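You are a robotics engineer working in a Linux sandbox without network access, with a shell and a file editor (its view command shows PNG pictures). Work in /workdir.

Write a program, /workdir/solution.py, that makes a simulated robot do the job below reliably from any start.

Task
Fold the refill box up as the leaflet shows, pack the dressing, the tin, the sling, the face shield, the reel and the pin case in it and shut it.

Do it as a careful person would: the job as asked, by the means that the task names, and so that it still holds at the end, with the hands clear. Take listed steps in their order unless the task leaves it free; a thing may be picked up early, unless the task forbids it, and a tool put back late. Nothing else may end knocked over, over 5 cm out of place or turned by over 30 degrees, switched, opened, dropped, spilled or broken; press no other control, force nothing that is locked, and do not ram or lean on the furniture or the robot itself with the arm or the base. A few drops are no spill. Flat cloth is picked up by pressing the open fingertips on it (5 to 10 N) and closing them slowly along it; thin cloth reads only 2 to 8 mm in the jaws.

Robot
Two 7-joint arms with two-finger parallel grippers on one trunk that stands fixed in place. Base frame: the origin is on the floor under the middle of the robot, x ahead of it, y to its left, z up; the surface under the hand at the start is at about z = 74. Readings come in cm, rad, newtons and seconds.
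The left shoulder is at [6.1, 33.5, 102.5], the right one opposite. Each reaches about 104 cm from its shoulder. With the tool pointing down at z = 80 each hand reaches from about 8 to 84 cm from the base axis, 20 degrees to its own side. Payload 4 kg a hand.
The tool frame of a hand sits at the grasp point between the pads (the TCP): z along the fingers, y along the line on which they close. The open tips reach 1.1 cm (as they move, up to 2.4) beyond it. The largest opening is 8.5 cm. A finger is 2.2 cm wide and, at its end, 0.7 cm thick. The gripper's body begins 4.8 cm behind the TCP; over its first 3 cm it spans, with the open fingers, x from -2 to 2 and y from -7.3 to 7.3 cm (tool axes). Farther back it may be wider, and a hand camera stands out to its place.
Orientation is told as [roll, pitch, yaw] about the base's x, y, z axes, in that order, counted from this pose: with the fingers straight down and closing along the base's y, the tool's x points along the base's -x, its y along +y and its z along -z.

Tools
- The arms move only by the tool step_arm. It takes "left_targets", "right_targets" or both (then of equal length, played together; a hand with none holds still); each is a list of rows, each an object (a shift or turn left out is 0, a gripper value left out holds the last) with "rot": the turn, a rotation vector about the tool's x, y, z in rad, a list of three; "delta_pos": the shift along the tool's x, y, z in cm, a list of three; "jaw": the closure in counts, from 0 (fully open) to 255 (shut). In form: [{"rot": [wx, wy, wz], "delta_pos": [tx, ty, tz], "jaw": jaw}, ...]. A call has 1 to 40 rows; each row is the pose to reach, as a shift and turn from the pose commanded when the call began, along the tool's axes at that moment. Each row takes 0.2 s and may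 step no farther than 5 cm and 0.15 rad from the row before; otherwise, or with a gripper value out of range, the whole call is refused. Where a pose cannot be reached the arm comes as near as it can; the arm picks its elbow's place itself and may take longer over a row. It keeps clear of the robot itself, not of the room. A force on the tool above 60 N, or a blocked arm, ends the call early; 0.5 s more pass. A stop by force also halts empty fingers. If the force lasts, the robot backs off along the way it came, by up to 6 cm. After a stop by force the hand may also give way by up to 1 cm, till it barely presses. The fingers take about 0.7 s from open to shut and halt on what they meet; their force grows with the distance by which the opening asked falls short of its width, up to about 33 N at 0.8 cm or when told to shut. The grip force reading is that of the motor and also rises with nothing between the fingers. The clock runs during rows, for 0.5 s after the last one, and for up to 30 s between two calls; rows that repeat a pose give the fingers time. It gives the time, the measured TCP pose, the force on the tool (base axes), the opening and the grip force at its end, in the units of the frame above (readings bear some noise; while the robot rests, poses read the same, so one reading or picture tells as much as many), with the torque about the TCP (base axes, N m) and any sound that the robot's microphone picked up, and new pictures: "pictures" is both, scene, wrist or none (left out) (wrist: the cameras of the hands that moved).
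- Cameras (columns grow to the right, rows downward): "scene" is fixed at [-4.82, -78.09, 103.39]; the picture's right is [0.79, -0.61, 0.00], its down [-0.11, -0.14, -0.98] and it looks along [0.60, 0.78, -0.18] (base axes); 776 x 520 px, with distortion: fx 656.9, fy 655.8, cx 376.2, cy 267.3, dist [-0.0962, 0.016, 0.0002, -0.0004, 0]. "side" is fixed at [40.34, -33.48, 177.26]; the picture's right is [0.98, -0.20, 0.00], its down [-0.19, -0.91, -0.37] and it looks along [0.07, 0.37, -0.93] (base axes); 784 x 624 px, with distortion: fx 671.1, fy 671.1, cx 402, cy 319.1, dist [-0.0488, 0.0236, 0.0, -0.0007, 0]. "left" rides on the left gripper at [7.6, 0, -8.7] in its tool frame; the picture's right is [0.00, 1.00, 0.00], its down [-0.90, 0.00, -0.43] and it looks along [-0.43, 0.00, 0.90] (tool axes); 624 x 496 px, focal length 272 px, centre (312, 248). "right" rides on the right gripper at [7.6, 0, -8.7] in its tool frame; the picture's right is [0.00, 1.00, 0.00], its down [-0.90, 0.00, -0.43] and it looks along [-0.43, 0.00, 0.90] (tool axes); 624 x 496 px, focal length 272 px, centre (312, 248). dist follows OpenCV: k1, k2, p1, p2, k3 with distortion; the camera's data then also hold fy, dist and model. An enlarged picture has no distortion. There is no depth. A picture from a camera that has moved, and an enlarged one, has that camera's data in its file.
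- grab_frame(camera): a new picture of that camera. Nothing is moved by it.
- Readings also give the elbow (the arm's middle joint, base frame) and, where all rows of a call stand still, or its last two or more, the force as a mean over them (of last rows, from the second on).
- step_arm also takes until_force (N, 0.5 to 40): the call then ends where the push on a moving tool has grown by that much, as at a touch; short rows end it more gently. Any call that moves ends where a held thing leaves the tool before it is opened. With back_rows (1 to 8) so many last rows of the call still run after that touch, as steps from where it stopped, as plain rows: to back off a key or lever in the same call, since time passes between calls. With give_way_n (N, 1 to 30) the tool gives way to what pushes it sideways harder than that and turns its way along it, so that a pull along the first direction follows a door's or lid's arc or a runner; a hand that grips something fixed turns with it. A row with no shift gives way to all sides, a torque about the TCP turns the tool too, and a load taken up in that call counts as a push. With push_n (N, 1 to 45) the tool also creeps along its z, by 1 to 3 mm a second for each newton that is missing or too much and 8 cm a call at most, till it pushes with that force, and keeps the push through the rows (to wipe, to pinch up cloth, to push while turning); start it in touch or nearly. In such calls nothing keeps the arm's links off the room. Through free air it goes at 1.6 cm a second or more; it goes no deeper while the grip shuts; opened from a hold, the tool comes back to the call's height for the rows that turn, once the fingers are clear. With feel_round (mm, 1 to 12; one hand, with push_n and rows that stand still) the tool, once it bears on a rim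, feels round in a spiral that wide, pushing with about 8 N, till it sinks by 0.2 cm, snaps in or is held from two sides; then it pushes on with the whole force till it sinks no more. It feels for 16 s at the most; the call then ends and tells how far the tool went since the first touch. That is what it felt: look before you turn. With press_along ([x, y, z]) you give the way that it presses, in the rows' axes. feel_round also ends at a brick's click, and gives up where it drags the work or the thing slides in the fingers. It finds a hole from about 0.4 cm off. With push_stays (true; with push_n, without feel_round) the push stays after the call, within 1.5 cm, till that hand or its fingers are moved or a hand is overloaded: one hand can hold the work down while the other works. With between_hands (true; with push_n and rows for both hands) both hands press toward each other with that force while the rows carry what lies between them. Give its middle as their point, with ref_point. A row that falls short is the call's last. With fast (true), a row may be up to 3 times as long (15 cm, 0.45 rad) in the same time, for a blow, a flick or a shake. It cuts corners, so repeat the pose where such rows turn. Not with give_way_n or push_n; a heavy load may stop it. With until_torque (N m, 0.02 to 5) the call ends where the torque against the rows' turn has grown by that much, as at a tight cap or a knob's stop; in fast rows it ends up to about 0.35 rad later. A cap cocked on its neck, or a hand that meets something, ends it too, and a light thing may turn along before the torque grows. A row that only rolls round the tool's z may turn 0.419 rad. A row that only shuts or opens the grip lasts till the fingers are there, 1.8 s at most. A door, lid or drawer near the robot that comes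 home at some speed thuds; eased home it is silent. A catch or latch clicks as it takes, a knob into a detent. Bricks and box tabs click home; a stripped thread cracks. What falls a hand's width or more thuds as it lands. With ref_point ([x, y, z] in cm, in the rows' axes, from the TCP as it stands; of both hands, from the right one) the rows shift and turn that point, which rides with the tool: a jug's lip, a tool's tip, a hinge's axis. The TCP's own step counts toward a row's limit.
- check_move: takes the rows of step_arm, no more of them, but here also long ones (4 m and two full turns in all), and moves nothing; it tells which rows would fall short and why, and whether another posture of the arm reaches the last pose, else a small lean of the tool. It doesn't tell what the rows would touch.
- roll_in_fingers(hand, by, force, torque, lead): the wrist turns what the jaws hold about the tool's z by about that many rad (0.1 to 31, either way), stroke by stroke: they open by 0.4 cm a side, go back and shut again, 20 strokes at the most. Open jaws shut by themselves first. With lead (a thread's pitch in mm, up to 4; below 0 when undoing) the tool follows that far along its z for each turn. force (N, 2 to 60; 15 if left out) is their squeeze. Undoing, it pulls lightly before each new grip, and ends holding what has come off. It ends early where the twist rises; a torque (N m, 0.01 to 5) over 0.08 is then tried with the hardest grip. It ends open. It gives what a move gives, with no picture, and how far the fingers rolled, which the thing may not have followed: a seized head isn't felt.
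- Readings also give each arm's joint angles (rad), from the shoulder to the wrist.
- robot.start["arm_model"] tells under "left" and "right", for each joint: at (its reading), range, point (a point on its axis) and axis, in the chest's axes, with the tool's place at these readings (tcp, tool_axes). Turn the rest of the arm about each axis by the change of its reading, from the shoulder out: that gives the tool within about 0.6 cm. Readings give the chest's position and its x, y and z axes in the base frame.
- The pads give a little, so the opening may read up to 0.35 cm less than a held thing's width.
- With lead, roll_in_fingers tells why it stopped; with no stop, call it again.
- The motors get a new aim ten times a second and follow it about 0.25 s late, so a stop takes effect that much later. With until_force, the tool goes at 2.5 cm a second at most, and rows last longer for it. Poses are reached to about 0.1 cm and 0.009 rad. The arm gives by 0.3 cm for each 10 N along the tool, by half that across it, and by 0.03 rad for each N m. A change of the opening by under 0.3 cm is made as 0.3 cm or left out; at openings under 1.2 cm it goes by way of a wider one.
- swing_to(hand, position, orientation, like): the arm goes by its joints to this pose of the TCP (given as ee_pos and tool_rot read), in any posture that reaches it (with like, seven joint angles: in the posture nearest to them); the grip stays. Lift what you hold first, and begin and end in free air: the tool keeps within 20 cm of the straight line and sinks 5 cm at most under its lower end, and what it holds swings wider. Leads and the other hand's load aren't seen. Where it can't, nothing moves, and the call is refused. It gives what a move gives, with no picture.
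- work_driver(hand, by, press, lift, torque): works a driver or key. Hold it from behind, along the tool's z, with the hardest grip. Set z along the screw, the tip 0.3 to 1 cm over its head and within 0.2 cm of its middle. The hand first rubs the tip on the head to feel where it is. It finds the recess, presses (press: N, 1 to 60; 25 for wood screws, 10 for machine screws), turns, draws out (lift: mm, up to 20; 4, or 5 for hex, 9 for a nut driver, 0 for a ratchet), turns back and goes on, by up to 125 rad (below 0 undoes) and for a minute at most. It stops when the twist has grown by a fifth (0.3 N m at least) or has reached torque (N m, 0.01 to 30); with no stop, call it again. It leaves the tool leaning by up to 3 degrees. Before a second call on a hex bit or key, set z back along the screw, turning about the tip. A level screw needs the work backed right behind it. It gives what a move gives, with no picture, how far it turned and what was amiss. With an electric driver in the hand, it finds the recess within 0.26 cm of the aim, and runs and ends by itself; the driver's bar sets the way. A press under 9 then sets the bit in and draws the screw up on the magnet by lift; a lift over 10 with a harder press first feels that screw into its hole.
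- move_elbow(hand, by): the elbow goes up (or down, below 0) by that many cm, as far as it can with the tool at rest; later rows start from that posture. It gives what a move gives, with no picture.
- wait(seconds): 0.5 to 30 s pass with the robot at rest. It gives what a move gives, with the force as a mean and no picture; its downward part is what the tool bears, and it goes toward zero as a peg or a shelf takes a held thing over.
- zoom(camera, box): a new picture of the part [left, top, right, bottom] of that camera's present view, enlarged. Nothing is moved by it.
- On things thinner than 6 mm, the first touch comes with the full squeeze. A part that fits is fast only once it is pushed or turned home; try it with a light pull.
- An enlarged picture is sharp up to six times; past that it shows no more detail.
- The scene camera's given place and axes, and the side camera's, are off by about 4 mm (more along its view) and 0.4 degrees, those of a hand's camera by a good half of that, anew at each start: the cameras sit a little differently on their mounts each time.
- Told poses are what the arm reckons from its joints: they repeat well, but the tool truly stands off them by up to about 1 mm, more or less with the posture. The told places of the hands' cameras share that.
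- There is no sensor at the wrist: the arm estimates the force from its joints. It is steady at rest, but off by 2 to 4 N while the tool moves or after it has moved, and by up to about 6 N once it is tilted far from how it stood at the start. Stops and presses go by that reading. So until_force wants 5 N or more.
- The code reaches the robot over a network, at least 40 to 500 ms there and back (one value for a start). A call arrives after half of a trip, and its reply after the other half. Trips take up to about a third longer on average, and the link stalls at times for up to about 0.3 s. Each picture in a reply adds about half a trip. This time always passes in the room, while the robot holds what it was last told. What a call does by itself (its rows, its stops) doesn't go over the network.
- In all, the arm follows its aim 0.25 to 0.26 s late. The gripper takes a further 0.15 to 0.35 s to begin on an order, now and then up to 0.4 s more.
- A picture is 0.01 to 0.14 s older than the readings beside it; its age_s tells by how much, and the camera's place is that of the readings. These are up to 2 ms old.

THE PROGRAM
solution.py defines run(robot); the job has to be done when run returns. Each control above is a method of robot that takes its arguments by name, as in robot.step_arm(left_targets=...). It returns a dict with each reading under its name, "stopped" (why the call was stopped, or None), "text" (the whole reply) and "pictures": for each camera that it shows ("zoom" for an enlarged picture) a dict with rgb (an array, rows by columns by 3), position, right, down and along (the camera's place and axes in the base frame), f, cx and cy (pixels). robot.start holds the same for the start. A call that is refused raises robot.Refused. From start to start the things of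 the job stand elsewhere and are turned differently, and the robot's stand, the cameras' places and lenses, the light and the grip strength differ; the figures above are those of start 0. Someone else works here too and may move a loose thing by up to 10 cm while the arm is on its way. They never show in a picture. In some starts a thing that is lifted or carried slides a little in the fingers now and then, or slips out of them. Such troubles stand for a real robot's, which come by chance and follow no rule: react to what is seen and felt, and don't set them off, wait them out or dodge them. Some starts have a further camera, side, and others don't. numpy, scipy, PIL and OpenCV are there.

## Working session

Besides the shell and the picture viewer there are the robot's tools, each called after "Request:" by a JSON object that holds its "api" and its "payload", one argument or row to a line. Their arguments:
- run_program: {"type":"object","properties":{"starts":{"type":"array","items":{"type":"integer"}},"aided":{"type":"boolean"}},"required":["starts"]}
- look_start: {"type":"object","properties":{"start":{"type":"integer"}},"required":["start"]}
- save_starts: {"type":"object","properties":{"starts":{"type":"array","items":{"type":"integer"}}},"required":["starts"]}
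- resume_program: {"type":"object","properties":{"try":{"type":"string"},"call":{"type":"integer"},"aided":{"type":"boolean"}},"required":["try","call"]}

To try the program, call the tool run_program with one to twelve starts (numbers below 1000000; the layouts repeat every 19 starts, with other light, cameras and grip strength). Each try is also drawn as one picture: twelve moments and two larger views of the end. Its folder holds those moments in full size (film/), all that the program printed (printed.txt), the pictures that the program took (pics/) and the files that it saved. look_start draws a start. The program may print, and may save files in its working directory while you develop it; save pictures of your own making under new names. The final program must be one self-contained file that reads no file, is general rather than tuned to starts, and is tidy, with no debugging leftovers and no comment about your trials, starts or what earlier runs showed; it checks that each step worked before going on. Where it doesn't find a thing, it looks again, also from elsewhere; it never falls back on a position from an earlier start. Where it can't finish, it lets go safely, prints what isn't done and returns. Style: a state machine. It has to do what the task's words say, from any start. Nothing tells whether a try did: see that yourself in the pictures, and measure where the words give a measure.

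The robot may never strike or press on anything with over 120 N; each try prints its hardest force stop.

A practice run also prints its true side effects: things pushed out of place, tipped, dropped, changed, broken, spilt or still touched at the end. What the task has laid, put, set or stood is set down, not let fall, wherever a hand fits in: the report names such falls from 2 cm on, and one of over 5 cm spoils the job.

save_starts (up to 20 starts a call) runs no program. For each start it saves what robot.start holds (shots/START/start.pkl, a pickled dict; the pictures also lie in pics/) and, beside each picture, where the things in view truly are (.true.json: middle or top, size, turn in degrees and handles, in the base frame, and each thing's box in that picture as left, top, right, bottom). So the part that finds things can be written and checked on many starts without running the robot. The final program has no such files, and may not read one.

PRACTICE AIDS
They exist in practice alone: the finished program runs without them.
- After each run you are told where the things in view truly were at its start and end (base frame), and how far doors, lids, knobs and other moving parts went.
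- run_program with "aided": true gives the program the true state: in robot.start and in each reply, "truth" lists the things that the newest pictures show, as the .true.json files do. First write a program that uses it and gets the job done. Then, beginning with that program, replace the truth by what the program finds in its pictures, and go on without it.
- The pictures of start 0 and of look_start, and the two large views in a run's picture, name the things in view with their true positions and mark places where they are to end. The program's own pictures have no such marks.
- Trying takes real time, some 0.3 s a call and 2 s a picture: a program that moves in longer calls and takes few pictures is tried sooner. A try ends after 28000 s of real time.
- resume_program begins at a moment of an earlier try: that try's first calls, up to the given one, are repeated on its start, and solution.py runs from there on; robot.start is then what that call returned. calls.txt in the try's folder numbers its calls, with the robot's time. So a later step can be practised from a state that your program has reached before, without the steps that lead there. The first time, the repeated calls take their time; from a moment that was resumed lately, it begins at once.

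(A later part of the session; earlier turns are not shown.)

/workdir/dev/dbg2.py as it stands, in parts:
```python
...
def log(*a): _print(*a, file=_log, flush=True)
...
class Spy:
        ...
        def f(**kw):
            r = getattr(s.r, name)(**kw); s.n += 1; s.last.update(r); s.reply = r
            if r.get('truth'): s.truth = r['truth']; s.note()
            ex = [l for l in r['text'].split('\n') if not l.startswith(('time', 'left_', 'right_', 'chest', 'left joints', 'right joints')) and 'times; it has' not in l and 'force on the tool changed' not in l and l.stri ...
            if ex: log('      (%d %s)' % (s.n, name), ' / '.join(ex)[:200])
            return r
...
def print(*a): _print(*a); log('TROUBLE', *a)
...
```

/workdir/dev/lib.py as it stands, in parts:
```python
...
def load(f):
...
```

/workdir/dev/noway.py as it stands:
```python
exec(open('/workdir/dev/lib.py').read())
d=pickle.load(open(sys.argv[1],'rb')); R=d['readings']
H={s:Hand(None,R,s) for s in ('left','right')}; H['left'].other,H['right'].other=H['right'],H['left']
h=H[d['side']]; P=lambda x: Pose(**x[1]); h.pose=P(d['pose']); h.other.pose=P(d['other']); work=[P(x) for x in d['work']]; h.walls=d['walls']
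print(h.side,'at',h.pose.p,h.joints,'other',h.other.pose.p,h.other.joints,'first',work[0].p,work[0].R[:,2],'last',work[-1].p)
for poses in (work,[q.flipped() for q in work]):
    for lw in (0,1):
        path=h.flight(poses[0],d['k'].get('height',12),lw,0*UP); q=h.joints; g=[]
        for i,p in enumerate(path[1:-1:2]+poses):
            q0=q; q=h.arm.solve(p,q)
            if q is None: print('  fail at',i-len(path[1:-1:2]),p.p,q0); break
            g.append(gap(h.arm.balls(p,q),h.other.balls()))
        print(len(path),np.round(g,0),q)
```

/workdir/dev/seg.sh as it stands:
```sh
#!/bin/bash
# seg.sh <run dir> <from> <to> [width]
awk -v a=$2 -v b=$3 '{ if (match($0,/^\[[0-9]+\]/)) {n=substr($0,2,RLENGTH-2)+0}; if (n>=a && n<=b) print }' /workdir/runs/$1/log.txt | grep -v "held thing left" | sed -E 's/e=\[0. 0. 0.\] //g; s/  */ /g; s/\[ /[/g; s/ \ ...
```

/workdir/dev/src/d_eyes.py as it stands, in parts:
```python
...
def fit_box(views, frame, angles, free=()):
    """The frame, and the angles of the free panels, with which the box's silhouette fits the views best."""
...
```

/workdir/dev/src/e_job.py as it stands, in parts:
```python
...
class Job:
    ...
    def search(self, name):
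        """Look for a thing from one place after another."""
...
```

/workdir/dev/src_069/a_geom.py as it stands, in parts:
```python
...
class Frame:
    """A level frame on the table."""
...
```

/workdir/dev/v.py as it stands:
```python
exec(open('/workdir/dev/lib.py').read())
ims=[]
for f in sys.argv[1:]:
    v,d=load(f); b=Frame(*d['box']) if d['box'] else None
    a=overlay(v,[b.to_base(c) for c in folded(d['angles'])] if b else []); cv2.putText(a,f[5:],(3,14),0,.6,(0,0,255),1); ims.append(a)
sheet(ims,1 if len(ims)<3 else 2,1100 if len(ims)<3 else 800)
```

```bash
cd /workdir; dev/g.sh 071 | cut -c1-140 | grep -v -E "weak fit" | awk '!/recover/ || ++c[$2$3$4]<4' | head -120
```

```text
== runs/071_start11
[97] STATE raise_front_wall t=191 IW=84 WT=8 box=47.2,16.0,-1 
[146] STATE roll_inner_wall t=284 FW=90 IW=81 LS=78 RS=92 WT=7 box=47.3,16.4,0 
[153] STATE press_tabs t=299 FW=91 IW=123 LS=88 RS=92 WT=56 box=47.3,16.4,0 
[168] STATE bring_box t=325 FW=89 IW=91 LS=89 RS=89 WT=88 box=46.9,16.7,3 
[276] TROUBLE pick: the sling is not between the fingers 
[276] STATE recover t=548 FW=89 IW=91 LF=51 WT=88 box=47.5,12.1,0 
[358] STATE tip_lid t=699 BW=37 LF=51 RS=89 WT=88 box=47.6,12.1,0 
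[367] STATE tuck_flap t=727 BW=90 FW=89 IW=91 L=61 LF=51 WT=88 box=47.6,12.1,0 
[381] STATE check_lid t=754 BW=88 FW=89 IW=92 L=94 LF=86 WT=87 box=47.6,12.1,0 
[386] STATE end t=766 BW=88 FW=89 IW=92 LF=86 WT=87 box=47.6,12.1,0 
== runs/071_start18
[99] TROUBLE crease_inner_wall: the inner wall stands at 24 degrees 
[99] STATE recover t=207 IW=18 WT=15 box=48.1,32.9,0 
[110] LOOK [48.18 32.88 0.44] err [0.08 0.08 0.44] 0.99 3864 front wall=0(0) wall top=0(15) inner wall=28(18) 
[143] STATE raise_front_wall t=299 IW=82 box=47.2,29.2,0 
[199] STATE roll_inner_wall t=412 FW=90 IW=82 LS=78 RS=92 WT=11 box=47.3,29.8,1 
[205] STATE press_tabs t=425 FW=91 IW=125 LS=87 RS=92 WT=50 box=47.3,29.9,1 
[220] STATE bring_box t=453 FW=89 IW=91 LS=89 RS=89 WT=88 box=46.9,30.2,5 
[387] STATE tip_lid t=803 FW=89 IW=92 LS=89 L=1 LF=51 WT=88 box=48.5,23.1,1 
[395] STATE tuck_flap t=830 BW=90 FW=89 IW=92 L=59 LF=51 WT=88 box=48.4,22.5,1 
[409] STATE check_lid t=858 BW=88 FW=89 IW=92 L=94 LF=86 WT=87 box=48.4,23.2,1 
[413] STATE end t=867 BW=88 FW=89 IW=92 LF=86 WT=87 box=48.4,23.2,1 
== runs/071_start5
[87] STATE raise_front_wall t=157 IW=84 WT=10 box=47.1,25.5,-1 
[136] STATE roll_inner_wall t=244 FW=90 IW=81 LS=78 RS=92 WT=9 box=47.2,25.8,-1 
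[144] STATE press_tabs t=259 FW=91 IW=122 LS=88 RS=92 WT=57 box=47.0,25.5,1 
[158] STATE bring_box t=282 FW=89 IW=92 LS=89 RS=89 WT=88 box=46.8,25.9,3 
[333] STATE tip_lid t=582 BW=36 IW=92 RS=89 WT=87 box=48.2,17.3,0 
[342] STATE tuck_flap t=608 BW=88 FW=89 IW=92 L=18 WT=87 box=47.7,11.0,-7 
[356] STATE check_lid t=633 FW=89 IW=92 L=17 LF=52 WT=87 box=47.1,8.3,-11 
[358] TROUBLE check_lid: the box is not to be seen as it should be 
[359] STATE recover t=639 BW=44 L=11 LF=52 RS=89 WT=87 box=47.1,8.3,-11 
[365] TROUBLE recover: the box is not to be seen as it should be 
[366] STATE recover t=652 FW=89 IW=92 L=11 LF=52 WT=87 box=47.1,8.3,-11 
[371] TROUBLE recover: the box is not to be seen as it should be 
[372] STATE recover t=664 FW=89 L=11 LF=52 RS=89 WT=87 box=47.1,8.3,-11 
[377] TROUBLE recover: the box is not to be seen as it should be 
[378] STATE recover t=677 FW=89 IW=92 L=11 LF=52 WT=87 box=47.1,8.3,-11 
[384] STATE recover t=689 FW=89 IW=92 L=11 LF=52 WT=87 box=47.1,8.3,-11 
[390] STATE recover t=702 FW=89 IW=92 L=11 LF=52 WT=87 box=47.1,8.3,-11 
[396] STATE recover t=714 FW=89 IW=92 L=11 LF=52 WT=87 box=47.1,8.3,-11 
[402] STATE recover t=726 FW=89 IW=92 L=11 LF=52 WT=87 box=47.1,8.3,-11 
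[408] TROUBLE Not done: shutting the box 
[408] STATE end t=740 FW=89 IW=92 L=11 LF=52 WT=87 box=47.1,8.3,-11 
== runs/071_start6
[93] TROUBLE crease_inner_wall: no free way for the right hand 
[93] STATE recover t=153 IW=20 WT=9 box=56.2,31.6,0 
[117] TROUBLE crease_inner_wall: no free way for the right hand 
[117] STATE recover t=192 IW=21 WT=10 box=56.2,31.6,0 
[128] LOOK [56.18 31.3 0.] err [-0.02 -0.3 0.] 1.00 3759 front wall=-2(0) wall top=31(10) inner wall=0(21) 
[141] TROUBLE crease_inner_wall: no free way for the right hand 
[141] STATE recover t=229 IW=20 WT=10 box=56.2,31.6,0 
[152] LOOK [56.2 31.33 -0.12] err [0. -0.27 -0.12] 1.00 3791 front wall=-2(0) wall top=30(10) inner wall=2(20) 
[165] TROUBLE crease_inner_wall: no free way for the right hand 
[165] STATE recover t=268 IW=20 WT=10 box=56.2,31.6,0 
[176] LOOK [56.23 31.28 -0.25] err [0.02 -0.32 -0.25] 1.00 3777 front wall=-3(0) wall top=31(10) inner wall=1(20) 
[189] TROUBLE crease_inner_wall: no free way for the right hand 
[189] STATE recover t=307 IW=21 WT=10 box=56.3,31.6,0 
[200] LOOK [56.27 31.3 -0.38] err [-0.02 -0.3 0.62] 1.00 3785 front wall=-3(0) wall top=30(10) inner wall=5(21) 
[213] TROUBLE crease_inner_wall: no free way for the right hand 
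[213] STATE recover t=345 IW=20 WT=10 box=56.3,31.6,-1 
[224] LOOK [56.3 31.3 -0.5] err [0. -0.3 0.5] 1.00 3758 front wall=-2(0) wall top=30(10) inner wall=3(20) 
[237] TROUBLE crease_inner_wall: no free way for the right hand 
[237] STATE recover t=383 IW=20 WT=10 box=56.3,31.6,-1 
[248] LOOK [56.32 31.3 -0.62] err [0.02 -0.3 0.38] 1.00 3772 front wall=-3(0) wall top=32(10) inner wall=2(20) 
[261] TROUBLE crease_inner_wall: no free way for the right hand 
[265] TROUBLE Not done: folding the box up, packing the dressing, packing the tin, packing the sling, packing the face shield, packing the r
[265] STATE end t=427 IW=20 WT=10 box=56.3,31.6,-1 
== runs/071_start8
[98] TROUBLE crease_inner_wall: the inner wall stands at 22 degrees 
[98] STATE recover t=184 IW=21 WT=12 box=56.0,16.5,0 
[109] LOOK [56.02 16.2 0.56] err [0.02 -0.2 0.56] 1.00 3816 front wall=-2(-0) wall top=28(12) inner wall=5(21) 
[127] STATE raise_front_wall t=243 IW=83 WT=12 box=56.1,16.5,0 
[176] STATE roll_inner_wall t=329 FW=88 IW=80 LS=78 RS=92 WT=10 box=56.1,16.9,1 
[184] STATE press_tabs t=344 FW=91 IW=122 LS=88 RS=92 WT=57 box=55.9,16.5,3 
[196]  (197 step_arm) left hand out of reach, approached as far as the arm can: row 1 (row 1: joint 6 at its end (1 is at the shoulder); sho
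[197] TROUBLE press_tabs: the left hand fell short 
[197] STATE recover t=365 FW=89 IW=90 LS=89 RS=89 WT=89 box=55.7,16.7,4 
[197]  (198 step_arm) left hand out of reach, approached as far as the arm can: row 4 (row 4: joint 4, 6 at its end (1 is at the shoulder); 
[198]  (199 step_arm) right hand out of reach, approached as far as the arm can: row 6 (row 6: the arm would meet the other arm; short by 1.
[199]  (200 step_arm) right hand out of reach, approached as far as the arm can: row 1 (row 1: the arm would meet the other arm; short by 3.
[200] STATE recover t=373 FW=89 IW=90 LS=89 RS=89 WT=89 box=55.7,16.7,4 
[200]  (201 step_arm) left hand out of reach, approached as far as the arm can: row 4 (row 4: joint 4, 6 at its end (1 is at the shoulder); 
[201]  (202 step_arm) right hand out of reach, approached as far as the arm can: row 4 (row 4: the arm would meet the other arm; short by 1.
[202]  (203 step_arm) right hand out of reach, approached as far as the arm can: row 1 (row 1: the arm would meet the other arm; short by 3.
[203] STATE recover t=377 FW=89 IW=90 LS=89 RS=89 WT=89 box=55.7,16.7,4 
[203]  (204 step_arm) left hand out of reach, approached as far as the arm can: row 4 (row 4: joint 4, 6 at its end (1 is at the shoulder); 
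[204]  (205 step_arm) right hand out of reach, approached as far as the arm can: row 4 (row 4: the arm would meet the other arm; short by 1.
[205]  (206 step_arm) right hand out of reach, approached as far as the arm can: row 1 (row 1: the arm would meet the other arm; short by 3.
[206] STATE recover t=381 FW=89 IW=90 LS=89 RS=89 WT=89 box=55.7,16.7,4 
[206]  (207 step_arm) left hand out of reach, approached as far as the arm can: row 4 (row 4: joint 4, 6 at its end (1 is at the shoulder); 
[207]  (208 step_arm) right hand out of reach, approached as far as the arm can: row 4 (row 4: the arm would meet the other arm; short by 1.
[208]  (209 step_arm) right hand out of reach, approached as far as the arm can: row 1 (row 1: the arm would meet the other arm; short by 3.
[209] STATE recover t=385 FW=89 IW=90 LS=89 RS=89 WT=89 box=55.7,16.7,4 
[209]  (210 step_arm) left hand out of reach, approached as far as the arm can: row 4 (row 4: joint 4, 6 at its end (1 is at the shoulder); 
[210]  (211 step_arm) right hand out of reach, approached as far as the arm can: row 4 (row 4: the arm would meet the other arm; short by 1.
[211]  (212 step_arm) right hand out of reach, approached as far as the arm can: row 1 (row 1: the arm would meet the other arm; short by 3.
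[212] STATE recover t=390 FW=89 IW=90 LS=89 RS=89 WT=89 box=55.7,16.7,4 
[212]  (213 step_arm) left hand out of reach, approached as far as the arm can: row 4 (row 4: joint 4, 6 at its end (1 is at the shoulder); 
[213]  (214 step_arm) right hand out of reach, approached as far as the arm can: row 4 (row 4: the arm would meet the other arm; short by 1.
[214]  (215 step_arm) right hand out of reach, approached as far as the arm can: row 1 (row 1: the arm would meet the other arm; short by 3.
[215] STATE recover t=394 FW=89 IW=90 LS=89 RS=89 WT=89 box=55.7,16.7,4 
[215]  (216 step_arm) left hand out of reach, approached as far as the arm can: row 4 (row 4: joint 4, 6 at its end (1 is at the shoulder); 
[216]  (217 step_arm) right hand out of reach, approached as far as the arm can: row 4 (row 4: the arm would meet the other arm; short by 1.
[217]  (218 step_arm) right hand out of reach, approached as far as the arm can: row 1 (row 1: the arm would meet the other arm; short by 3.
[218] STATE recover t=398 FW=89 IW=90 LS=89 RS=89 WT=89 box=55.7,16.7,4 
[218]  (219 step_arm) left hand out of reach, approached as far as the arm can: row 4 (row 4: joint 4, 6 at its end (1 is at the shoulder); 
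[219]  (220 step_arm) right hand out of reach, approached as far as the arm can: row 4 (row 4: the arm would meet the other arm; short by 1.
[220]  (221 step_arm) right hand out of reach, approached as far as the arm can: row 1 (row 1: the arm would meet the other arm; short by 3.
[221]  (222 step_arm) left hand out of reach, approached as far as the arm can: row 4 (row 4: joint 4, 6 at its end (1 is at the shoulder); 
[222]  (223 step_arm) right hand out of reach, approached as far as the arm can: row 4 (row 4: the arm would meet the other arm; short by 1.
[223] TROUBLE Not done: folding the box up, packing the dressing, packing the tin, packing the sling, packing the face shield, packing the r
[223] STATE end t=404 FW=89 IW=90 LS=89 RS=89 WT=89 box=55.7,16.7,4 
== runs/071_start9
[99] STATE raise_front_wall t=193 IW=83 WT=11 box=47.3,16.6,-1 
[149] STATE roll_inner_wall t=277 FW=89 IW=78 LS=78 RS=92 WT=9 box=47.6,16.9,0 
[156] STATE press_tabs t=290 FW=91 IW=123 LS=88 RS=92 WT=57 box=47.5,16.8,1 
[170] STATE bring_box t=313 FW=89 IW=92 LS=89 RS=89 WT=88 box=47.2,16.8,3 
[247] LOOK [47.87 12.25 0.56] err [0.27 -0.35 0.56] 0.84 537 
```

```bash
cd /workdir && dev/seg.sh 071_start5 328 358 170; echo; dev/seg.sh 071_start18 387 396 170; echo; dev/seg.sh 071_start11 358 368 170
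```

```text
[328] LOOK [48.23 17.12 -0.5] err [0.03 -0.18 -0.5] 0.96 787
[328] THINGS dres=[0.1 -0.1 0.3] tin=[0.2 -0.1 -1.2] face=[0.1 0. -0.2] pin =[0.1 -0.1 0.3]
[329] travel/travel |r e=[-0.1 -0.07 -0.03] F=[1.2 2.1 0.7] w=8.52 z=21.86 FW=89 LF=52 WT=87 box=48.2,17.3,0
[330] travel/travel |l e=[0.05 -0.08 0.05] F=[-2. -1.7 0.7] w=8.52 z=19.93 FW=89 IW=92 RS=89 WT=87 box=48.2,17.3,0
[331] THINGS tin=[0.1 0.1 -0.1] slin=[0.1 0.2 1.1] face=[-0. 0.1 0.4] reel=[0.1 0.1 0.]
[332] travel/travel |l e=[-0. -0.04 -0.01] F=[-1.2 -1.6 2.2] w=8.52 z=19.88 BW=36 IW=92 RS=89 WT=87 box=48.2,17.3,0
[333] THINGS dres=[0.2 -0. -0.2] tin=[0.1 0. -0.1] slin=[0.2 0.1 -0.3] face=[0. 0.1 0.1] reel=[0.2 0.1 0.] pin =[0.2 0. 0.3]
[333] STATE tip_lid BW=36 IW=92 RS=89 WT=87 box=48.2,17.3,0
[334] travel/travel |l e=[-0.06 -0.02 0.05] F=[0.6 0.2 2.1] w=8.52 z=21.94 BW=36 LF=52 WT=87 box=48.2,17.3,0
[335] travel/travel |r e=[0.03 -0.04 0.01] F=[1.7 0.4 2.7] w=8.52 z=11.00 FW=89 IW=92 LS=89 LF=52 RS=89 WT=87 box=48.2,17.3,0
[336] LOOK [48.18 17.62 -0.19] err [-0.02 0.32 -0.19] 0.98 923
[337] tip_lid/hold |r e=[-0.01 -0.05 -0.05] F=[1.3 1.2 2.5] w=4.04 z=6.45 FW=89 IW=92 LS=89 LF=52 RS=89 WT=87 box=48.2,17.3,0
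[338] feel/shift |r F=[1. 2.1 3.3] w=4.04 z=5.01 FW=89 IW=92 LS=89 LF=52 RS=89 WT=87 box=48.2,17.2,0
[339] hold/bear |r F=[1.4 3.8 13.9] w=4.04 z=4.97 FW=89 IW=92 LS=89 LF=52 RS=89 WT=87 box=48.2,17.2,0
[340] travel/travel |l e=[0.02 -0.02 -0.] F=[-0.3 -1.8 0.9] w=0.52 z=4.43 FW=89 IW=92 LF=52 RS=89 WT=87 box=48.2,17.2,0
[341] step/tip_lid |l e=[0.02 0.05 0.05] F=[-0.3 0. 3.2] w=0.48 z=13.26 FW=89 IW=92 L=21 LF=52 WT=87 box=48.2,17.1,-1
[342] step/tip_lid |l e=[-0.02 0.03 0.03] F=[-0.2 -1.6 1.8] w=8.52 z=3.83 BW=88 FW=89 IW=92 L=18 WT=87 box=47.7,11.0,-7
[342] STATE tuck_flap BW=88 FW=89 IW=92 L=18 WT=87 box=47.7,11.0,-7
[343] tuck_flap/release |r e=[0.19 0.12 0.24] F=[1.1 0.9 1.] w=4.04 z=3.34 BW=88 FW=89 IW=92 L=18 WT=87 box=47.7,10.9,-7
[344] step/tuck_flap |r e=[-0.01 -0.06 -0.03] F=[0.9 0.7 1.9] w=4.04 z=9.70 BW=88 FW=89 IW=92 L=18 LF=52 WT=87 box=47.7,10.8,-8
[345] step/tuck_flap |r e=[-0.01 -0.02 -0.01] F=[0.5 -0.1 2.6] w=4.04 z=6.53 BW=87 FW=89 IW=92 L=17 WT=87 box=47.7,10.8,-8
[346] step/tuck_flap |l e=[0.06 0.06 0.02] F=[1.3 -1.5 2.1] w=8.52 z=3.80 BW=90 FW=89 IW=92 L=18 LF=52 WT=87 box=47.7,10.6,-8
[347] step/tuck_flap |r e=[-0.01 -0.01 -0.05] F=[1.7 0.3 0.7] w=4.04 z=5.52 BW=90 FW=89 IW=92 L=19 WT=87 box=47.7,10.6,-8
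[348] step/tuck_flap |l e=[0.05 0.03 0.08] F=[-0.5 -0.2 3.1] w=8.52 z=3.87 BW=90 FW=89 IW=92 L=19 WT=87 box=47.6,10.0,-10
[349] step/tuck_flap |r e=[-0.04 0.02 -0.03] F=[1.7 0.7 0.4] w=4.04 z=5.53 BW=90 FW=89 IW=92 L=19 WT=87 box=47.6,9.9,-10
[350] step/tuck_flap |l e=[0.04 0.08 0.03] F=[-0.2 1.2 2.7] w=8.52 z=3.82 BW=90 FW=89 IW=92 L=18 WT=87 box=47.4,9.6,-10
[351] step/tuck_flap |r e=[-0.02 -0.08 -0.04] F=[1.4 1.3 0.7] w=4.04 z=5.52 BW=90 FW=89 IW=92 L=18 WT=87 box=47.4,9.6,-10
[352] step/tuck_flap |l e=[0.01 -0.02 0.05] F=[2. 0.5 2.8] w=8.52 z=3.84 BW=90 FW=89 IW=92 L=18 RS=89 WT=87 box=47.3,9.2,-11
[353] step/tuck_flap |r e=[-0.11 -0.01 0.07] F=[1.1 0.6 1.7] w=4.04 z=12.81 BW=89 FW=89 IW=92 L=16 LF=52 WT=87 box=47.3,9.1,-11
[354] step/tuck_flap |l e=[-0.04 0.02 0.01] F=[0.9 1.3 2.7] w=8.52 z=3.80 BW=90 FW=89 IW=92 L=18 LF=52 WT=87 box=47.1,8.3,-11
[355] step/tuck_flap |l e=[-0.02 0.01 -0.03] F=[0.2 0.2 -1.1] w=8.52 z=5.57 BW=86 FW=89 IW=92 L=18 LF=52 WT=87 box=47.1,8.3,-11
[356] tuck_flap/shift |l e=[-0.05 -0.02 0.07] F=[-0.3 -1.1 -0.1] w=8.52 z=17.68 FW=89 IW=92 L=17 LF=52 WT=87 box=47.1,8.3,-11
[356] STATE check_lid FW=89 IW=92 L=17 LF=52 WT=87 box=47.1,8.3,-11
[357] travel/travel |l e=[-0.1 -0.06 -0.01] F=[0.1 -2.2 -1.4] w=8.52 z=21.89 FW=89 IW=92 LS=89 LF=52 RS=89 WT=87 box=47.1,8.3,-11
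[358] travel/travel |r e=[0.01 0.01 -0.02] F=[0.9 0.2 0.6] w=8.52 z=17.86 BW=44 L=11 LF=52 RS=89 WT=87 box=47.1,8.3,-11
 weak fit 0.68 874 [48.75 16.08 -12.38]
 weak fit 0.62 931 [49.2 9.3 -1.94]
 weak fit 0.57 1039 [52.65 20.2 86.06]
TROUBLE check_lid: the box is not to be seen as it should be

[387] LOOK [48.37 22.93 0.56] err [-0.13 -0.18 -0.44] 0.97 993
[387] THINGS dres=[-0.2 -0.1 0.3] tin=[-0.1 -0.1 -0.3] slin=[-0.1 -0. -0.2] face=[-0. -0.1 -0.7] reel=[-0.1 -0.1 -0.] pin =[-0.2 -0. 0.1]
[387] STATE tip_lid FW=89 IW=92 LS=89 L=1 LF=51 WT=88 box=48.5,23.1,1
[388] travel/travel |r e=[0.04 -0.01 -0.04] F=[1.5 -0.1 0.9] w=8.52 z=10.96 FW=89 IW=92 LS=89 LF=51 RS=89 WT=88 box=48.5,23.1,1
[389] LOOK [48.35 23.42 0.81] err [-0.15 0.32 -0.19] 0.98 924
[390] tip_lid/hold |r e=[0.02 -0.07 0.02] F=[-0.4 -0.1 0.2] w=4.00 z=6.51 FW=89 IW=92 LS=89 LF=51 RS=89 WT=88 box=48.5,23.1,1
[391] feel/shift |r F=[0.9 -0.2 0.8] w=4.00 z=5.03 FW=89 IW=92 LS=89 LF=51 RS=89 WT=88 box=48.5,23.0,1
[392] hold/bear |r F=[1.6 2.6 14.] w=4.00 z=4.91 FW=89 IW=92 LS=89 LF=51 RS=89 WT=88 box=48.5,23.0,1
[393] travel/travel |l e=[0.01 0.01 -0.] F=[-0.3 0.3 -0.5] w=0.59 z=4.43 FW=89 IW=92 LS=89 L=1 LF=51 WT=88 box=48.5,23.0,1
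[394] step/tip_lid |l e=[-0.04 0.07 0.04] F=[0.4 0.6 1.6] w=0.59 z=13.25 FW=89 IW=92 L=21 LF=51 WT=88 box=48.5,22.9,1
[395] step/tip_lid |l e=[-0.05 0.05 0.13] F=[-0.8 1.7 1.] w=8.57 z=3.92 BW=90 FW=89 IW=92 L=59 LF=51 WT=88 box=48.4,22.5,1
[395] STATE tuck_flap BW=90 FW=89 IW=92 L=59 LF=51 WT=88 box=48.4,22.5,1
[396] tuck_flap/release |r e=[0.18 0.24 0.11] F=[-0.1 -0.3 0.4] w=4.00 z=4.83 BW=90 FW=89 IW=92 L=59 LF=51 WT=88 box=48.5,22.1,1

[358] THINGS tin=[0.1 -0. -1.1] slin=[0. 0.1 -1.1] face=[-0.1 -0.1 0.2] reel=[0. -0.2 -0.] pin =[0.2 -0. -0.1]
[358] STATE tip_lid BW=37 LF=51 RS=89 WT=88 box=47.6,12.1,0
[359] travel/travel |l e=[-0.06 0.01 0.07] F=[0.4 -2.1 -2.2] w=8.53 z=21.96 BW=37 FW=89 LF=51 WT=88 box=47.6,12.1,0
[360] travel/travel |r e=[-0.03 -0.08 -0.01] F=[-2.1 -1.1 -0.5] w=8.53 z=11.00 FW=89 IW=91 LS=89 LF=51 RS=89 WT=88 box=47.6,12.1,0
[361] LOOK [47.6 12.4 0.25] err [0. 0.3 0.25] 0.99 907
[362] tip_lid/hold |r e=[-0.04 -0.1 -0.01] F=[-1. -0.4 2.4] w=4.03 z=6.49 FW=89 IW=91 LS=89 LF=51 RS=89 WT=88 box=47.6,12.1,0
[363] feel/shift |r F=[-0.5 -2.2 3.4] w=4.03 z=5.18 FW=89 IW=91 LS=89 LF=51 RS=89 WT=88 box=47.6,12.1,0
[364] hold/bear |r F=[-0.8 -2.1 16.8] w=4.03 g=1 z=5.14 FW=90 IW=91 LS=89 LF=51 RS=89 WT=88 box=47.6,12.1,0
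[365] travel/travel |l e=[-0.04 -0.02 -0.01] F=[0.3 -1.4 -0.8] w=0.71 z=4.42 FW=89 IW=91 LF=51 RS=89 WT=88 box=47.6,12.1,0
[366] step/tip_lid |l e=[-0.03 0.04 0.04] F=[1.1 0.7 0.5] w=0.61 z=13.25 FW=89 IW=91 L=22 LF=51 WT=88 box=47.6,12.1,0
[367] step/tip_lid |l e=[-0.03 0.07 0.1] F=[1.1 0.7 0.9] w=8.57 g=1 z=3.90 BW=90 FW=89 IW=91 L=61 LF=51 WT=88 box=47.6,12.1,0
[367] STATE tuck_flap BW=90 FW=89 IW=91 L=61 LF=51 WT=88 box=47.6,12.1,0
[368] tuck_flap/release |r e=[0.05 0.24 -0.17] F=[-0.3 -2.2 2.2] w=4.03 z=5.21 BW=90 FW=89 IW=91 L=61 LF=51 WT=88 box=47.6,11.9,0
```

```bash
cd /workdir && dev/seg.sh 071_start8 80 99 150; echo; dev/seg.sh 071_start18 82 99 150; echo; dev/seg.sh 071_start8 184 198 250; python3 dev/noway.py runs/071_start6/noway093.pkl; dev/seg.sh 071_start6 0 40 100 | grep -E "LOOK|STATE"
```

```text
[80] raise_panel/lift |r e=[0.11 -0.56 0.04] F=[-0.3 -8.6 3.4] w=8.56 g=1 z=-0.01 box=55.9,16.4,1
[81] raise_panel/lift |r e=[0.08 -0.44 0.14] F=[-1.7 -7.9 5.8] w=8.56 z=3.76 LFE=39 box=55.9,16.4,1
[82] crease/raise_panel |r e=[0.07 -0.01 -0.06] F=[-0.7 -1.2 0.1] w=8.51 z=0.06 LFE=15 box=55.9,16.4,1
[83] crease/raise_panel |r e=[0.06 0.05 0.21] F=[-0.5 -2.3 2.7] w=5.04 g=1 z=0.76 LFE=172 box=55.9,16.4,1
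[84] crease_ears/crease |r e=[0.01 -0.01 0.] F=[-0.2 0.4 -2.] w=8.51 z=14.02 box=55.9,16.4,1
[85] LOOK [55.97 16.4 0.69] err [0.07 0. -0.31] 0.99 789 near front ear=90(88)
[85] STATE crease_inner_wall box=55.9,16.4,1
[86] travel/travel |r e=[0.06 -0.03 0.01] F=[-0.4 -1.8 -0.6] w=8.51 z=12.00 box=55.9,16.4,1
[87] LOOK [55.95 16.4 0.38] err [0.05 0. -0.62] 0.98 999
[88] crease_inner_wall/lift |r e=[0.03 0.02 -0.01] F=[-0.1 -0.7 -2.5] w=8.51 z=1.18 box=55.9,16.4,1
[89] feel/shift |r F=[-0.3 0.2 -0.8] w=8.51 z=-0.01 box=55.9,16.4,1
[90] crease_inner_wall/lift |r e=[0.1 -0.84 0.07] F=[-1.8 -11. 2.5] w=8.56 g=1 z=0.01 box=55.9,16.5,1
[91] crease_inner_wall/lift |r e=[0.08 -0.52 0.29] F=[-1. -8. 5.8] w=8.56 g=1 z=4.77 IW=47 WT=30 box=56.0,16.5,1
[92] step/crease_inner_wall |r e=[-0.05 -0.15 -0.13] F=[-0.2 -1.8 -1.3] w=8.47 z=6.85 IW=20 WT=11 box=56.0,16.5,1
[93] travel/travel |r e=[-0.06 -0.05 -0.06] F=[-1.8 1. -2.7] w=4.05 z=3.69 IW=20 WT=11 box=56.0,16.5,1
[94] step/crease_inner_wall |r e=[-0.01 -0.04 -0.01] F=[0. -0.8 -0.7] w=4.05 z=0.44 IW=21 WT=12 box=56.0,16.5,1
[95] step/crease_inner_wall |r e=[-0.02 0.01 -0.07] F=[-0.3 -0.5 -1.8] w=4.05 z=3.33 IW=21 WT=12 box=56.0,16.5,1
[96] step/crease_inner_wall |r e=[-0.02 -0.05 -0.03] F=[0.4 -0.6 -0.8] w=4.05 z=9.36 IW=21 WT=12 box=56.0,16.5,1
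[97] travel/travel |r e=[-0.05 0.02 -0.1] F=[0.4 -2. 0.] w=8.51 z=11.90 IW=21 WT=12 box=56.0,16.5,0
[98] LOOK [55.95 16.5 0.44] err [-0.05 0. 0.44] 0.99 1027 inner wall=22(21)
TROUBLE crease_inner_wall: the inner wall stands at 22 degrees
[98] STATE recover IW=21 WT=12 box=56.0,16.5,0
[99] recover/clear_hands |r e=[-0.04 -0.06 0.06] F=[-0.2 -1.5 -2.5] w=8.51 z=15.66 IW=21 box=56.0,16.5,0

[82] raise_panel/lift |r e=[0.07 -0.36 0.19] F=[-1.8 -7.1 4.6] w=8.57 z=3.76 LFE=40 box=48.0,32.6,0
[83] crease/raise_panel |r e=[-0.03 0.01 -0.11] F=[-0.6 -0.4 2.] w=8.52 z=-0.04 LFE=15 box=48.0,32.7,0
[84] crease/raise_panel |r e=[-0.01 -0.03 0.2] F=[1.1 -1.8 4.2] w=5.00 g=1 z=0.68 LFE=172 box=48.0,32.7,0
[85] crease_ears/crease |r e=[-0.01 -0.01 -0.05] F=[0.3 -0.3 0.4] w=8.52 z=13.90 box=48.0,32.7,0
[86] LOOK [48.05 32.57 0.19] err [0.05 -0.13 0.19] 1.00 849 near front ear=92(90)
[86] STATE crease_inner_wall box=48.0,32.7,0
[87] travel/travel |r e=[-0.04 0.07 -0.08] F=[-1.1 0.1 0.5] w=8.52 z=11.92 box=48.0,32.7,0
[88] LOOK [47.92 32.65 0.06] err [-0.08 -0.05 0.06] 1.00 1009
[89] crease_inner_wall/lift |r e=[-0.07 0.06 -0.06] F=[0.8 0.7 0.6] w=8.52 z=1.14 box=48.0,32.7,0
[90] feel/shift |r F=[0.2 0.1 1.2] w=8.52 z=-0.08 box=48.0,32.7,0
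[91] crease_inner_wall/lift |r e=[0.17 -0.93 0.04] F=[-3.3 -14.4 6.] w=8.57 z=-0.07 box=48.0,32.7,0
[92] crease_inner_wall/lift |r e=[0.26 -0.4 0.37] F=[0.3 -5.4 4.6] w=8.52 z=4.75 IW=41 WT=36 box=48.1,32.9,0
[93] step/crease_inner_wall |r e=[0.01 -0.06 0.04] F=[0.8 0.3 0.5] w=8.52 z=6.97 IW=17 WT=14 box=48.1,32.9,0
[94] travel/travel |r e=[0.03 -0.08 -0.04] F=[-0.5 0.9 2.7] w=4.05 z=3.70 IW=17 WT=14 box=48.1,32.9,0
[95] step/crease_inner_wall |r e=[0.04 -0.01 0.05] F=[0.9 -0.2 1.6] w=4.05 z=0.51 IW=18 WT=15 box=48.1,32.9,0
[96] step/crease_inner_wall |r e=[0.06 0.02 0.06] F=[-0.2 0.7 0.8] w=4.05 z=3.46 IW=18 WT=15 box=48.1,32.9,0
[97] step/crease_inner_wall |r e=[0.02 -0.06 0.02] F=[-0.7 0.3 -0.5] w=4.05 z=9.42 IW=18 WT=15 box=48.1,32.9,0
[98] travel/travel |r e=[0. -0.05 -0.03] F=[0.3 -0.1 -0.1] w=8.48 z=11.94 IW=18 WT=15 box=48.1,32.9,0
[99] LOOK [48.02 32.8 0.31] err [-0.08 -0.1 0.31] 0.99 1057 inner wall=24(18)
TROUBLE crease_inner_wall: the inner wall stands at 24 degrees
[99] STATE recover IW=18 WT=15 box=48.1,32.9,0

[184] step/roll_inner_wall |r e=[0.38 0.05 0.28] F=[3.3 -1.9 1.9] w=0.97 g=20 z=1.04 FW=91 IW=122 LS=88 RS=92 WT=57 box=55.9,16.5,3
[184] STATE press_tabs FW=91 IW=122 LS=88 RS=92 WT=57 box=55.9,16.5,3
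[186] let_go/release |l e=[-0.11 -0.07 0.1] F=[-0.1 1.5 0.7] w=8.47 z=3.17 FW=91 IW=121 LS=88 RS=92 WT=58 box=56.0,16.5,2
[187] press_tabs/shift |l e=[0.06 -0.05 -0.01] F=[-0.3 1.7 -1.4] w=8.47 z=9.16 FW=91 IW=121 LS=88 RS=92 WT=59 box=56.0,16.5,2
[188] travel/travel |l e=[-0.02 -0.02 0.01] F=[-1.5 1.5 -0.7] w=0.00 g=21 z=8.51 FW=90 IW=121 LS=88 RS=92 WT=59 box=56.0,16.4,2
[189] step/press_tabs |l e=[-0.02 0.02 0.04] F=[-1.8 0.5 -0.5] w=0.00 g=21 z=6.54 FW=90 IW=121 LS=88 RS=92 WT=59 box=56.0,16.4,2
[190] feel/shift |l F=[-2.1 1. 1.2] w=0.00 g=21 z=5.63 FW=90 IW=120 LS=88 RS=92 WT=59 box=56.0,16.4,2
[191] press_tabs/shift |l e=[-0.01 0.01 0.33] F=[-2.8 1.2 5.1] w=0.00 g=21 z=5.56 FW=90 IW=120 LS=88 RS=92 WT=59 box=56.0,16.4,2
[192] press_tabs/bear |l F=[-6.5 -14. 37.8] w=0.00 g=16 z=5.42 FW=90 IW=118 LS=88 RS=92 WT=62 box=56.0,16.6,2
 (193 step_arm) heard: click, click
[193] step/press_tabs |r e=[-0.12 0.19 -0.09] F=[1.7 2.7 -4.2] w=1.41 g=2 z=0.95 FW=91 IW=92 LS=89 RS=92 WT=89 box=55.9,16.5,3
[195] step/press_tabs |r e=[-0.04 -0.03 0.06] F=[0. -0.4 -1.9] w=1.32 z=1.10 FW=91 IW=90 LS=89 RS=92 WT=90 box=55.9,16.5,4
[196] press_tabs/release |l e=[-0.15 -0.08 -0.96] F=[-0.7 0.9 -1.9] w=0.00 g=21 z=7.24 FW=89 IW=90 LS=89 RS=89 WT=89 box=55.7,16.7,4
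 (197 step_arm) left hand out of reach, approached as far as the arm can: row 1 (row 1: joint 6 at its end (1 is at the shoulder); short by 0.5 cm and 0.0 rad)
[197] step/press_tabs |l F=[-1.3 0.3 -0.7] w=8.51 z=10.61 FW=89 IW=90 LS=89 RS=89 WT=89 box=55.7,16.7,4
TROUBLE press_tabs: the left hand fell short
[197] STATE recover FW=89 IW=90 LS=89 RS=89 WT=89 box=55.7,16.7,4
 (198 step_arm) left hand out of reach, approached as far as the arm can: row 4 (row 4: joint 4, 6 at its end (1 is at the shoulder); short by 1.4 cm and 0.0 rad)
[198] recover/clear_hands |l F=[-1.3 0.2 -0.2] w=8.51 z=10.64 FW=89 IW=90 LS=89 RS=89 WT=89 box=55.7,16.7,4
 (199 step_arm) right hand out of reach, approached as far as the arm can: row 6 (row 6: the arm would meet the other arm; short by 1.8 cm and 0.0 rad)
right at [55.93 16.32 82.44] [ 0.65  1.17 -0.4   0.66  0.33  1.31 -0.88] other [59.43 36.67 76.55] [-0.64  1.23 -0.81  1.14  0.33  1.25  1.96] first [55.93 11.12 80.15] [ 0.    0.67 -0.74] last [55.93 21.92 79.2 ]
  fail at 10 [55.93 20.86 80.27] [ 0.7   1.34 -0.71  0.36  0.65  1.48  0.64]
14 [11. 13. 15. 16. 17. 19. 20. 18. 17. 16. 14. 12. 10.  8.  6.  3.] None
  fail at -7 [55.93 13.01 81.52] [ 0.54  0.94 -0.09  1.23 -0.45  0.76 -2.99]
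35 [10. 11. 12. 14. 15. 15. 16. 17. 16. 16.] None
  fail at 10 [55.93 20.86 80.27] [ 0.8   1.28  0.02  0.38 -0.05  1.44 -2.36]
14 [11. 12. 14. 17. 19. 20. 21. 20. 19. 18. 17. 15. 13. 11.  9.  7.] None
  fail at -2 [55.93 11.44 81.09] [-0.07  1.41 -1.38  1.38  1.13  0.8   2.98]
35 [11. 12. 12. 11. 11. 12. 13. 15. 16. 15. 16. 16. 18. 19. 20.] None
[0] STATE survey box=59.9,40.0,1
[6] LOOK [60.03 39.7 1.38] err [0.13 -0.3 0.38] 0.98 1552
[6] STATE place box=59.9,40.0,1
[10] LOOK [59.95 40. 1.19] err [0.05 0. 0.19] 0.99 1884
[18] LOOK [57. 31.75 0.] err [0. -0.05 0.] 0.99 1811
[22] LOOK [56.98 31.75 -0.12] err [-0.02 -0.05 -0.12] 0.99 1631
[30] LOOK [55.73 30.85 0.12] err [0.02 -0.05 0.12] 0.99 1647
[30] STATE crease_ears box=55.7,30.9,0
[33] LOOK [55.65 30.7 0.12] err [-0.05 -0.2 0.12] 0.99 1196
[38] LOOK [55.68 30.83 -0.12] err [-0.12 -0.07 -0.12] 1.00 746
```

```bash
cd /workdir && for d in runs/069_start* runs/071_start*; do echo "$d"; grep -B1 -A2 -m1 "step/crease_inner_wall" $d/log.txt | sed -E 's/.*(F=\[[^]]*\]).* z=([-0-9.]+)(.*) box.*/\1 z=\2 \3/; s/(LBE|RBE|LFE|RFE)=[0-9]+ ?//g; s/  */ /g' | tr '\n' '|'; echo; done; dev/seg.sh 071_start8 110 127 150;  dev/seg.sh 071_start18 110 143 120 | grep -E "crease_inn|STATE"
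```

```text
runs/069_start2
F=[-1.8 -4.3 5.5] z=4.75 IW=58 WT=22|F=[-1.4 0.8 -0.5] z=6.94 IW=26 WT=8|F=[-2.1 -0.7 -0.9] z=3.62 IW=26 WT=8|F=[-1.5 2.3 5.1] z=0.74 IW=154 WT=23|
runs/069_start3
F=[-1.2 -4.7 6.5] z=4.75 IW=58 WT=22|F=[-2.4 2.7 1.4] z=6.88 IW=26 WT=8|F=[-4.2 2.6 1.7] z=3.65 IW=26 WT=8|F=[-3.6 2.6 7.2] z=0.67 IW=154 WT=24|
runs/069_start4
F=[-3.3 -3.9 7. ] z=4.74 IW=59 WT=22|F=[-0.9 1.5 0.6] z=6.89 IW=27 WT=8|F=[0.1 2. 0.6] z=3.60 IW=27 WT=8|F=[-1.7 1.3 5.6] z=0.72 IW=154 WT=23|
runs/069_start5
F=[ 1.1 -6. 6.3] z=4.86 IW=54 WT=26|F=[1.6 0.5 0.4] z=6.99 IW=24 WT=9|F=[-0.2 -0.2 3.1] z=3.62 IW=24 WT=9|F=[-0.1 1.6 7. ] z=0.70 IW=154 WT=25|
runs/069_start6

runs/069_start7
F=[ 1.8 -3.7 5.2] z=4.74 IW=66 WT=19|F=[2.8 2.4 0.6] z=6.89 IW=30 WT=6|F=[ 5. 1.6 -0.4] z=3.66 IW=30 WT=6|F=[1.6 2.7 6.7] z=0.76 IW=155 WT=22|
runs/071_start11
F=[-1.1 -5.5 7.6] z=4.69 IW=62 WT=21|F=[-0.2 -1.4 1.4] z=6.91 IW=28 WT=7|F=[-0.4 -1.5 0.3] z=3.75 IW=28 WT=7|F=[-0.4 0.6 6.7] z=0.81 IW=154 WT=20|
runs/071_start18
F=[ 0.3 -5.4 4.6] z=4.75 IW=41 WT=36|F=[0.8 0.3 0.5] z=6.97 IW=17 WT=14|F=[-0.5 0.9 2.7] z=3.70 IW=17 WT=14|F=[ 0.9 -0.2 1.6] z=0.51 IW=18 WT=15|
runs/071_start5
F=[ 0.7 -5.2 7.4] z=4.85 IW=53 WT=26|F=[1. 0.6 0.2] z=7.02 IW=23 WT=9|F=[0.5 1.3 3.6] z=3.72 IW=23 WT=9|F=[-0.3 0. 5.7] z=0.72 IW=154 WT=24|
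runs/071_start6
F=[ 3. -7.4 6.5] z=4.95 IW=47 WT=27|F=[-0.3 0.2 -1.4] z=6.87 IW=20 WT=9|TROUBLE crease_inner_wall: no free way for the right hand|[93] STATE recover t=153 IW=20 WT=9 box=56.2,31.6,0|
runs/071_start8
F=[-1. -8. 5.8] z=4.77 IW=47 WT=30|F=[-0.2 -1.8 -1.3] z=6.85 IW=20 WT=11|F=[-1.8 1. -2.7] z=3.69 IW=20 WT=11|F=[ 0. -0.8 -0.7] z=0.44 IW=21 WT=12|
runs/071_start9
F=[ 0.2 -6.7 5.7] z=4.75 IW=52 WT=26|F=[ 2.7 -0.6 -0.6] z=7.02 IW=22 WT=10|F=[ 1.8 -0.5 0.3] z=3.74 IW=22 WT=10|F=[2.4 1.4 5.6] z=0.71 IW=154 WT=24|
[110] travel/travel |l e=[-0.02 -0.03 -0.06] F=[-1. 0.7 -1.6] w=8.51 z=10.92 box=56.0,16.4,0
[111] LOOK [56.02 16.15 0.5] err [0.02 -0.25 0.5] 0.99 1520
[112] crease_inner_wall/hold |l e=[0.02 -0.05 -0.03] F=[-1.1 0.5 -0.6] w=5.04 z=1.47 box=56.0,16.4,0
[113] feel/shift |l F=[-2. 1.4 0.2] w=5.04 z=0.31 box=56.0,16.4,0
[114] hold/bear |l F=[-4.9 -0.2 34.5] w=5.32 g=10 z=0.21 box=56.0,16.4,0
[115] travel/travel |r e=[-0.04 -0.04 -0.02] F=[-0.2 -2.4 -0.5] w=8.51 z=11.97 IW=21 WT=12 box=56.0,16.4,0
[116] LOOK [55.98 16.4 0.31] err [-0.02 0. 0.31] 0.97 1013
[117] crease_inner_wall/lift |r e=[-0. 0.06 0.04] F=[-0.8 -1.4 -1.7] w=8.51 z=1.22 IW=21 WT=12 box=56.0,16.4,0
[118] feel/shift |r F=[-0.1 -0.6 -1.4] w=8.51 z=-0.00 IW=21 WT=12 box=56.0,16.4,0
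[119] crease_inner_wall/lift |r e=[-0. -0.06 0.08] F=[-0.9 -3.8 1.8] w=8.51 z=-0.03 IW=21 WT=12 box=56.0,16.5,0
[120] crease_inner_wall/lift |r e=[0.05 -0.7 0.09] F=[-2.2 -10.9 2.4] w=8.56 z=0.02 IW=21 WT=12 box=56.0,16.5,0
[121] step/crease_inner_wall |r e=[-0.06 -0.02 -0.02] F=[0.8 -1.5 -0.8] w=8.51 z=6.99 IW=20 WT=12 box=56.0,16.5,0
[122] travel/travel |r e=[0.02 -0.05 -0.02] F=[-1.3 0.8 1.2] w=4.00 z=3.72 IW=20 WT=12 box=56.0,16.5,0
[123] step/crease_inner_wall |r e=[0. 0.19 0.25] F=[-0.3 -0.4 2.6] w=4.00 g=1 z=0.69 IW=154 WT=24 box=56.0,16.5,0
[124] step/crease_inner_wall |r e=[0. -0.1 -0.02] F=[-0.7 -1.6 0.4] w=4.00 z=3.37 IW=117 WT=16 box=56.1,16.5,0
[125] step/crease_inner_wall |r e=[-0.03 0.02 -0.04] F=[-1.1 -1.2 -1.7] w=4.00 z=9.36 IW=83 WT=12 box=56.1,16.5,0
[126] travel/travel |r e=[0.01 -0.03 -0.] F=[-0.8 -1.1 -1.9] w=8.51 z=12.00 IW=83 WT=12 box=56.1,16.5,0
[127] LOOK [56.05 16.35 0.06] err [-0.05 -0.15 0.06] 0.99 884 inner wall=90(83)
[127] STATE draw_nearer IW=83 WT=12 box=56.1,16.5,0
[127] STATE raise_front_wall IW=83 WT=12 box=56.1,16.5,0
[110] STATE crease_inner_wall IW=18 WT=15 box=48.1,32.8,0
[113] crease_inner_wall/hold |l e=[-0.01 -0.04 0.03] F=[-1.7 -0.2 0.3] w=5.03 z=1.53 box=48.1,32.8,0
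[118] crease_inner_wall/lift |r e=[0.06 -0.12 -0.] F=[-0.7 -0.4 1.6] w=8.48 z=1.19 IW=18 WT=15 box=48.1,32.8,0
[120] crease_inner_wall/lift |r e=[-0.13 -0.12 0.1] F=[-0.1 -2.8 2.6] w=8.52 g=2 z=-0.08 IW=18 WT=15 box=48.1,32.8,0
[121] crease_inner_wall/lift |r e=[0.02 -0.47 0.24] F=[-1. -9.2 5.2] w=8.57 g=2 z=0.09 IW=22 WT=16 box=48.1,32.8,0
[122] crease_inner_wall/lift |r e=[0.04 -0.23 0.02] F=[0.9 -4.7 1.6] w=8.60 g=3 z=-0.15 IW=26 WT=21 box=48.1,32.9,0
[123] step/crease_inner_wall |r e=[-0.1 0.07 0.01] F=[0. 0.1 0.2] w=8.48 z=6.94 IW=18 WT=15 box=48.1,32.9,0
[125] step/crease_inner_wall |r e=[-0.09 0.17 0.14] F=[0.6 2.1 3.1] w=4.00 g=1 z=0.59 IW=152 WT=26 box=48.2,32.9,0
[126] step/crease_inner_wall |r e=[-0.1 0.07 0.02] F=[0.1 0.1 0.6] w=4.00 z=3.41 IW=114 WT=21 box=48.2,32.9,0
[127] step/crease_inner_wall |r e=[-0.08 0.1 0.06] F=[0.8 -0.4 0.1] w=4.00 z=9.45 IW=82 WT=16 box=48.2,32.9,0
[129] STATE draw_nearer IW=82 WT=16 box=48.2,32.9,0
[143] STATE raise_front_wall IW=82 box=47.2,29.2,0
```

```bash
cd /workdir && for d in runs/066_start0 runs/069_start* runs/071_start*; do python3 - $d <<'P'
import sys,re
L=[re.sub(r'\s+',' ',l) for l in open(sys.argv[1]+'/log.txt')]
out=[]
for i,l in enumerate(L):
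    if re.search('STATE (raise_back|tip_lid)',l):
        j=next(k for k in range(i,len(L)) if 'hold/bear' in L[k]); lk=[x for x in L[i:j] if 'LOOK' in x][-1]; pv=[x for x in L[:i] if 'LOOK' in x][-1]
        e=lambda s: re.search(r'err \[(.*?)\]',s)[1].split()[1]; z=lambda s: re.search(r' z=(\S+)',s)[1]; y=lambda s: float(re.search(r'box=[^,]*,([^,]*)',s)[1])
        nx=next(x for x in L[j:] if 'STATE' in x)
        out.append(f"prev {e(pv):>5} obl {e(lk):>5} z {z([x for x in L[i:j] if 'feel' in x][-1])} {z(L[j])} slid {y(nx)-y(L[j]):4.1f}")
print(sys.argv[1][5:].ljust(12),' | '.join(out), re.findall(r'heard: ([a-z, ]*)',''.join(L)))
P
done
```

```text
066_start0   prev -0.02 obl -0.02 z 5.18 5.14 slid  0.0 | prev -0.17 obl  0.33 z 5.00 4.88 slid -0.3 ['click, click ']
069_start2   prev -0.05 obl  0.15 z 5.20 5.12 slid  0.0 | prev -0.25 obl   0.2 z 5.23 5.17 slid  0.0 ['click, click ']
069_start3   prev   -0. obl -0.05 z 5.20 5.15 slid  0.0 | prev -0.25 obl   0.2 z 5.18 5.06 slid -0.7 ['click, click ']
069_start4   prev    0. obl -0.08 z 5.13 5.09 slid  0.1 | prev -0.13 obl  0.22 z 5.04 5.00 slid  0.0 ['click, click ']
069_start5   prev  0.05 obl  0.03 z 5.20 5.15 slid  0.1 ['click, click ']
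069_start6    []
069_start7   prev  0.03 obl -0.02 z 5.15 5.12 slid -0.1 | prev -0.08 obl  0.18 z 5.17 5.12 slid  0.0 ['click, click ']
071_start11  prev   -0. obl  0.15 z 5.20 5.14 slid  0.0 | prev -0.15 obl   0.3 z 5.18 5.14 slid  0.0 ['click, click ']
071_start18  prev  0.05 obl   -0. z 5.14 5.08 slid  0.0 | prev -0.18 obl  0.32 z 5.03 4.91 slid -0.5 ['click, click ']
071_start5   prev  0.07 obl  0.05 z 5.20 5.16 slid  0.0 | prev -0.18 obl  0.32 z 5.01 4.97 slid -6.2 ['click, click ']
071_start6    []
071_start8    ['click, click ']
071_start9   prev -0.12 obl    0. z 5.20 5.15 slid  0.0 | prev  -0.4 obl   0.4 z 5.04 4.96 slid -0.3 ['click, click ']
```

```bash
cd /workdir && cat > tmp/bias.py <<'P'
exec(open('/workdir/dev/lib.py').read())
import multiprocessing as mp
def one(f):
    v,d=load(f)
    if d['angles']['back wall']<20 or d['angles']['back wall']>60 or not ('hold' in d['by'] or 'check_contents' in d['by']): return
    t=d['known']['refill box']; o=f"{f[5:]:22} {d['by'][-2][:5]} BW {d['angles']['back wall']:.1f}({d['known']['refill box back wall']['now']}) LF {d['angles']['flap']:.0f}({d['known']['refill box lid flap']['now']})"
    for free in ((),('back wall',),('back wall','flap')):
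        fr,a=fit_box([v],Frame(*d['box']),d['angles'],free); o+=f" | {fr.y-t['centre'][1]:5.2f} "+' '.join('%.1f'%a[n] for n in free)
    return o
fs=[f for p in sys.argv[1:] for f in sorted(glob.glob(f'runs/{p}/v[3-9]*.pkl'))]
with mp.Pool(2) as P: print(*[r for r in P.map(one,fs) if r],sep='\n')
P
python3 tmp/bias.py '069_*' '071_*' 066_start0; python3 dev/v.py runs/071_start5/v336.pkl runs/071_start5/v328.pkl
```

```text
multiprocessing.pool.RemoteTraceback: 
"""
Traceback (most recent call last):
  File "/workdir/tmp/bias.py", line 6, in one
    t=d['known']['refill box']; o=f"{f[5:]:22} {d['by'][-2][:5]} BW {d['angles']['back wall']:.1f}({d['known']['refill box back wall']['now']}) LF {d['angles']['flap']:.0f}({d['known']['refill box lid flap']['now']})"
                                                                                                    ~~~~~~~~~~^^^^^^^^^^^^^^^^^^^^^^^^
KeyError: 'refill box back wall'
"""

The above exception was the direct cause of the following exception:

Traceback (most recent call last):
  File "/workdir/tmp/bias.py", line 11, in <module>
    with mp.Pool(2) as P: print(*[r for r in P.map(one,fs) if r],sep='\n')
                                             ~~~~~^^^^^^^^
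KeyError: 'refill box back wall'
```

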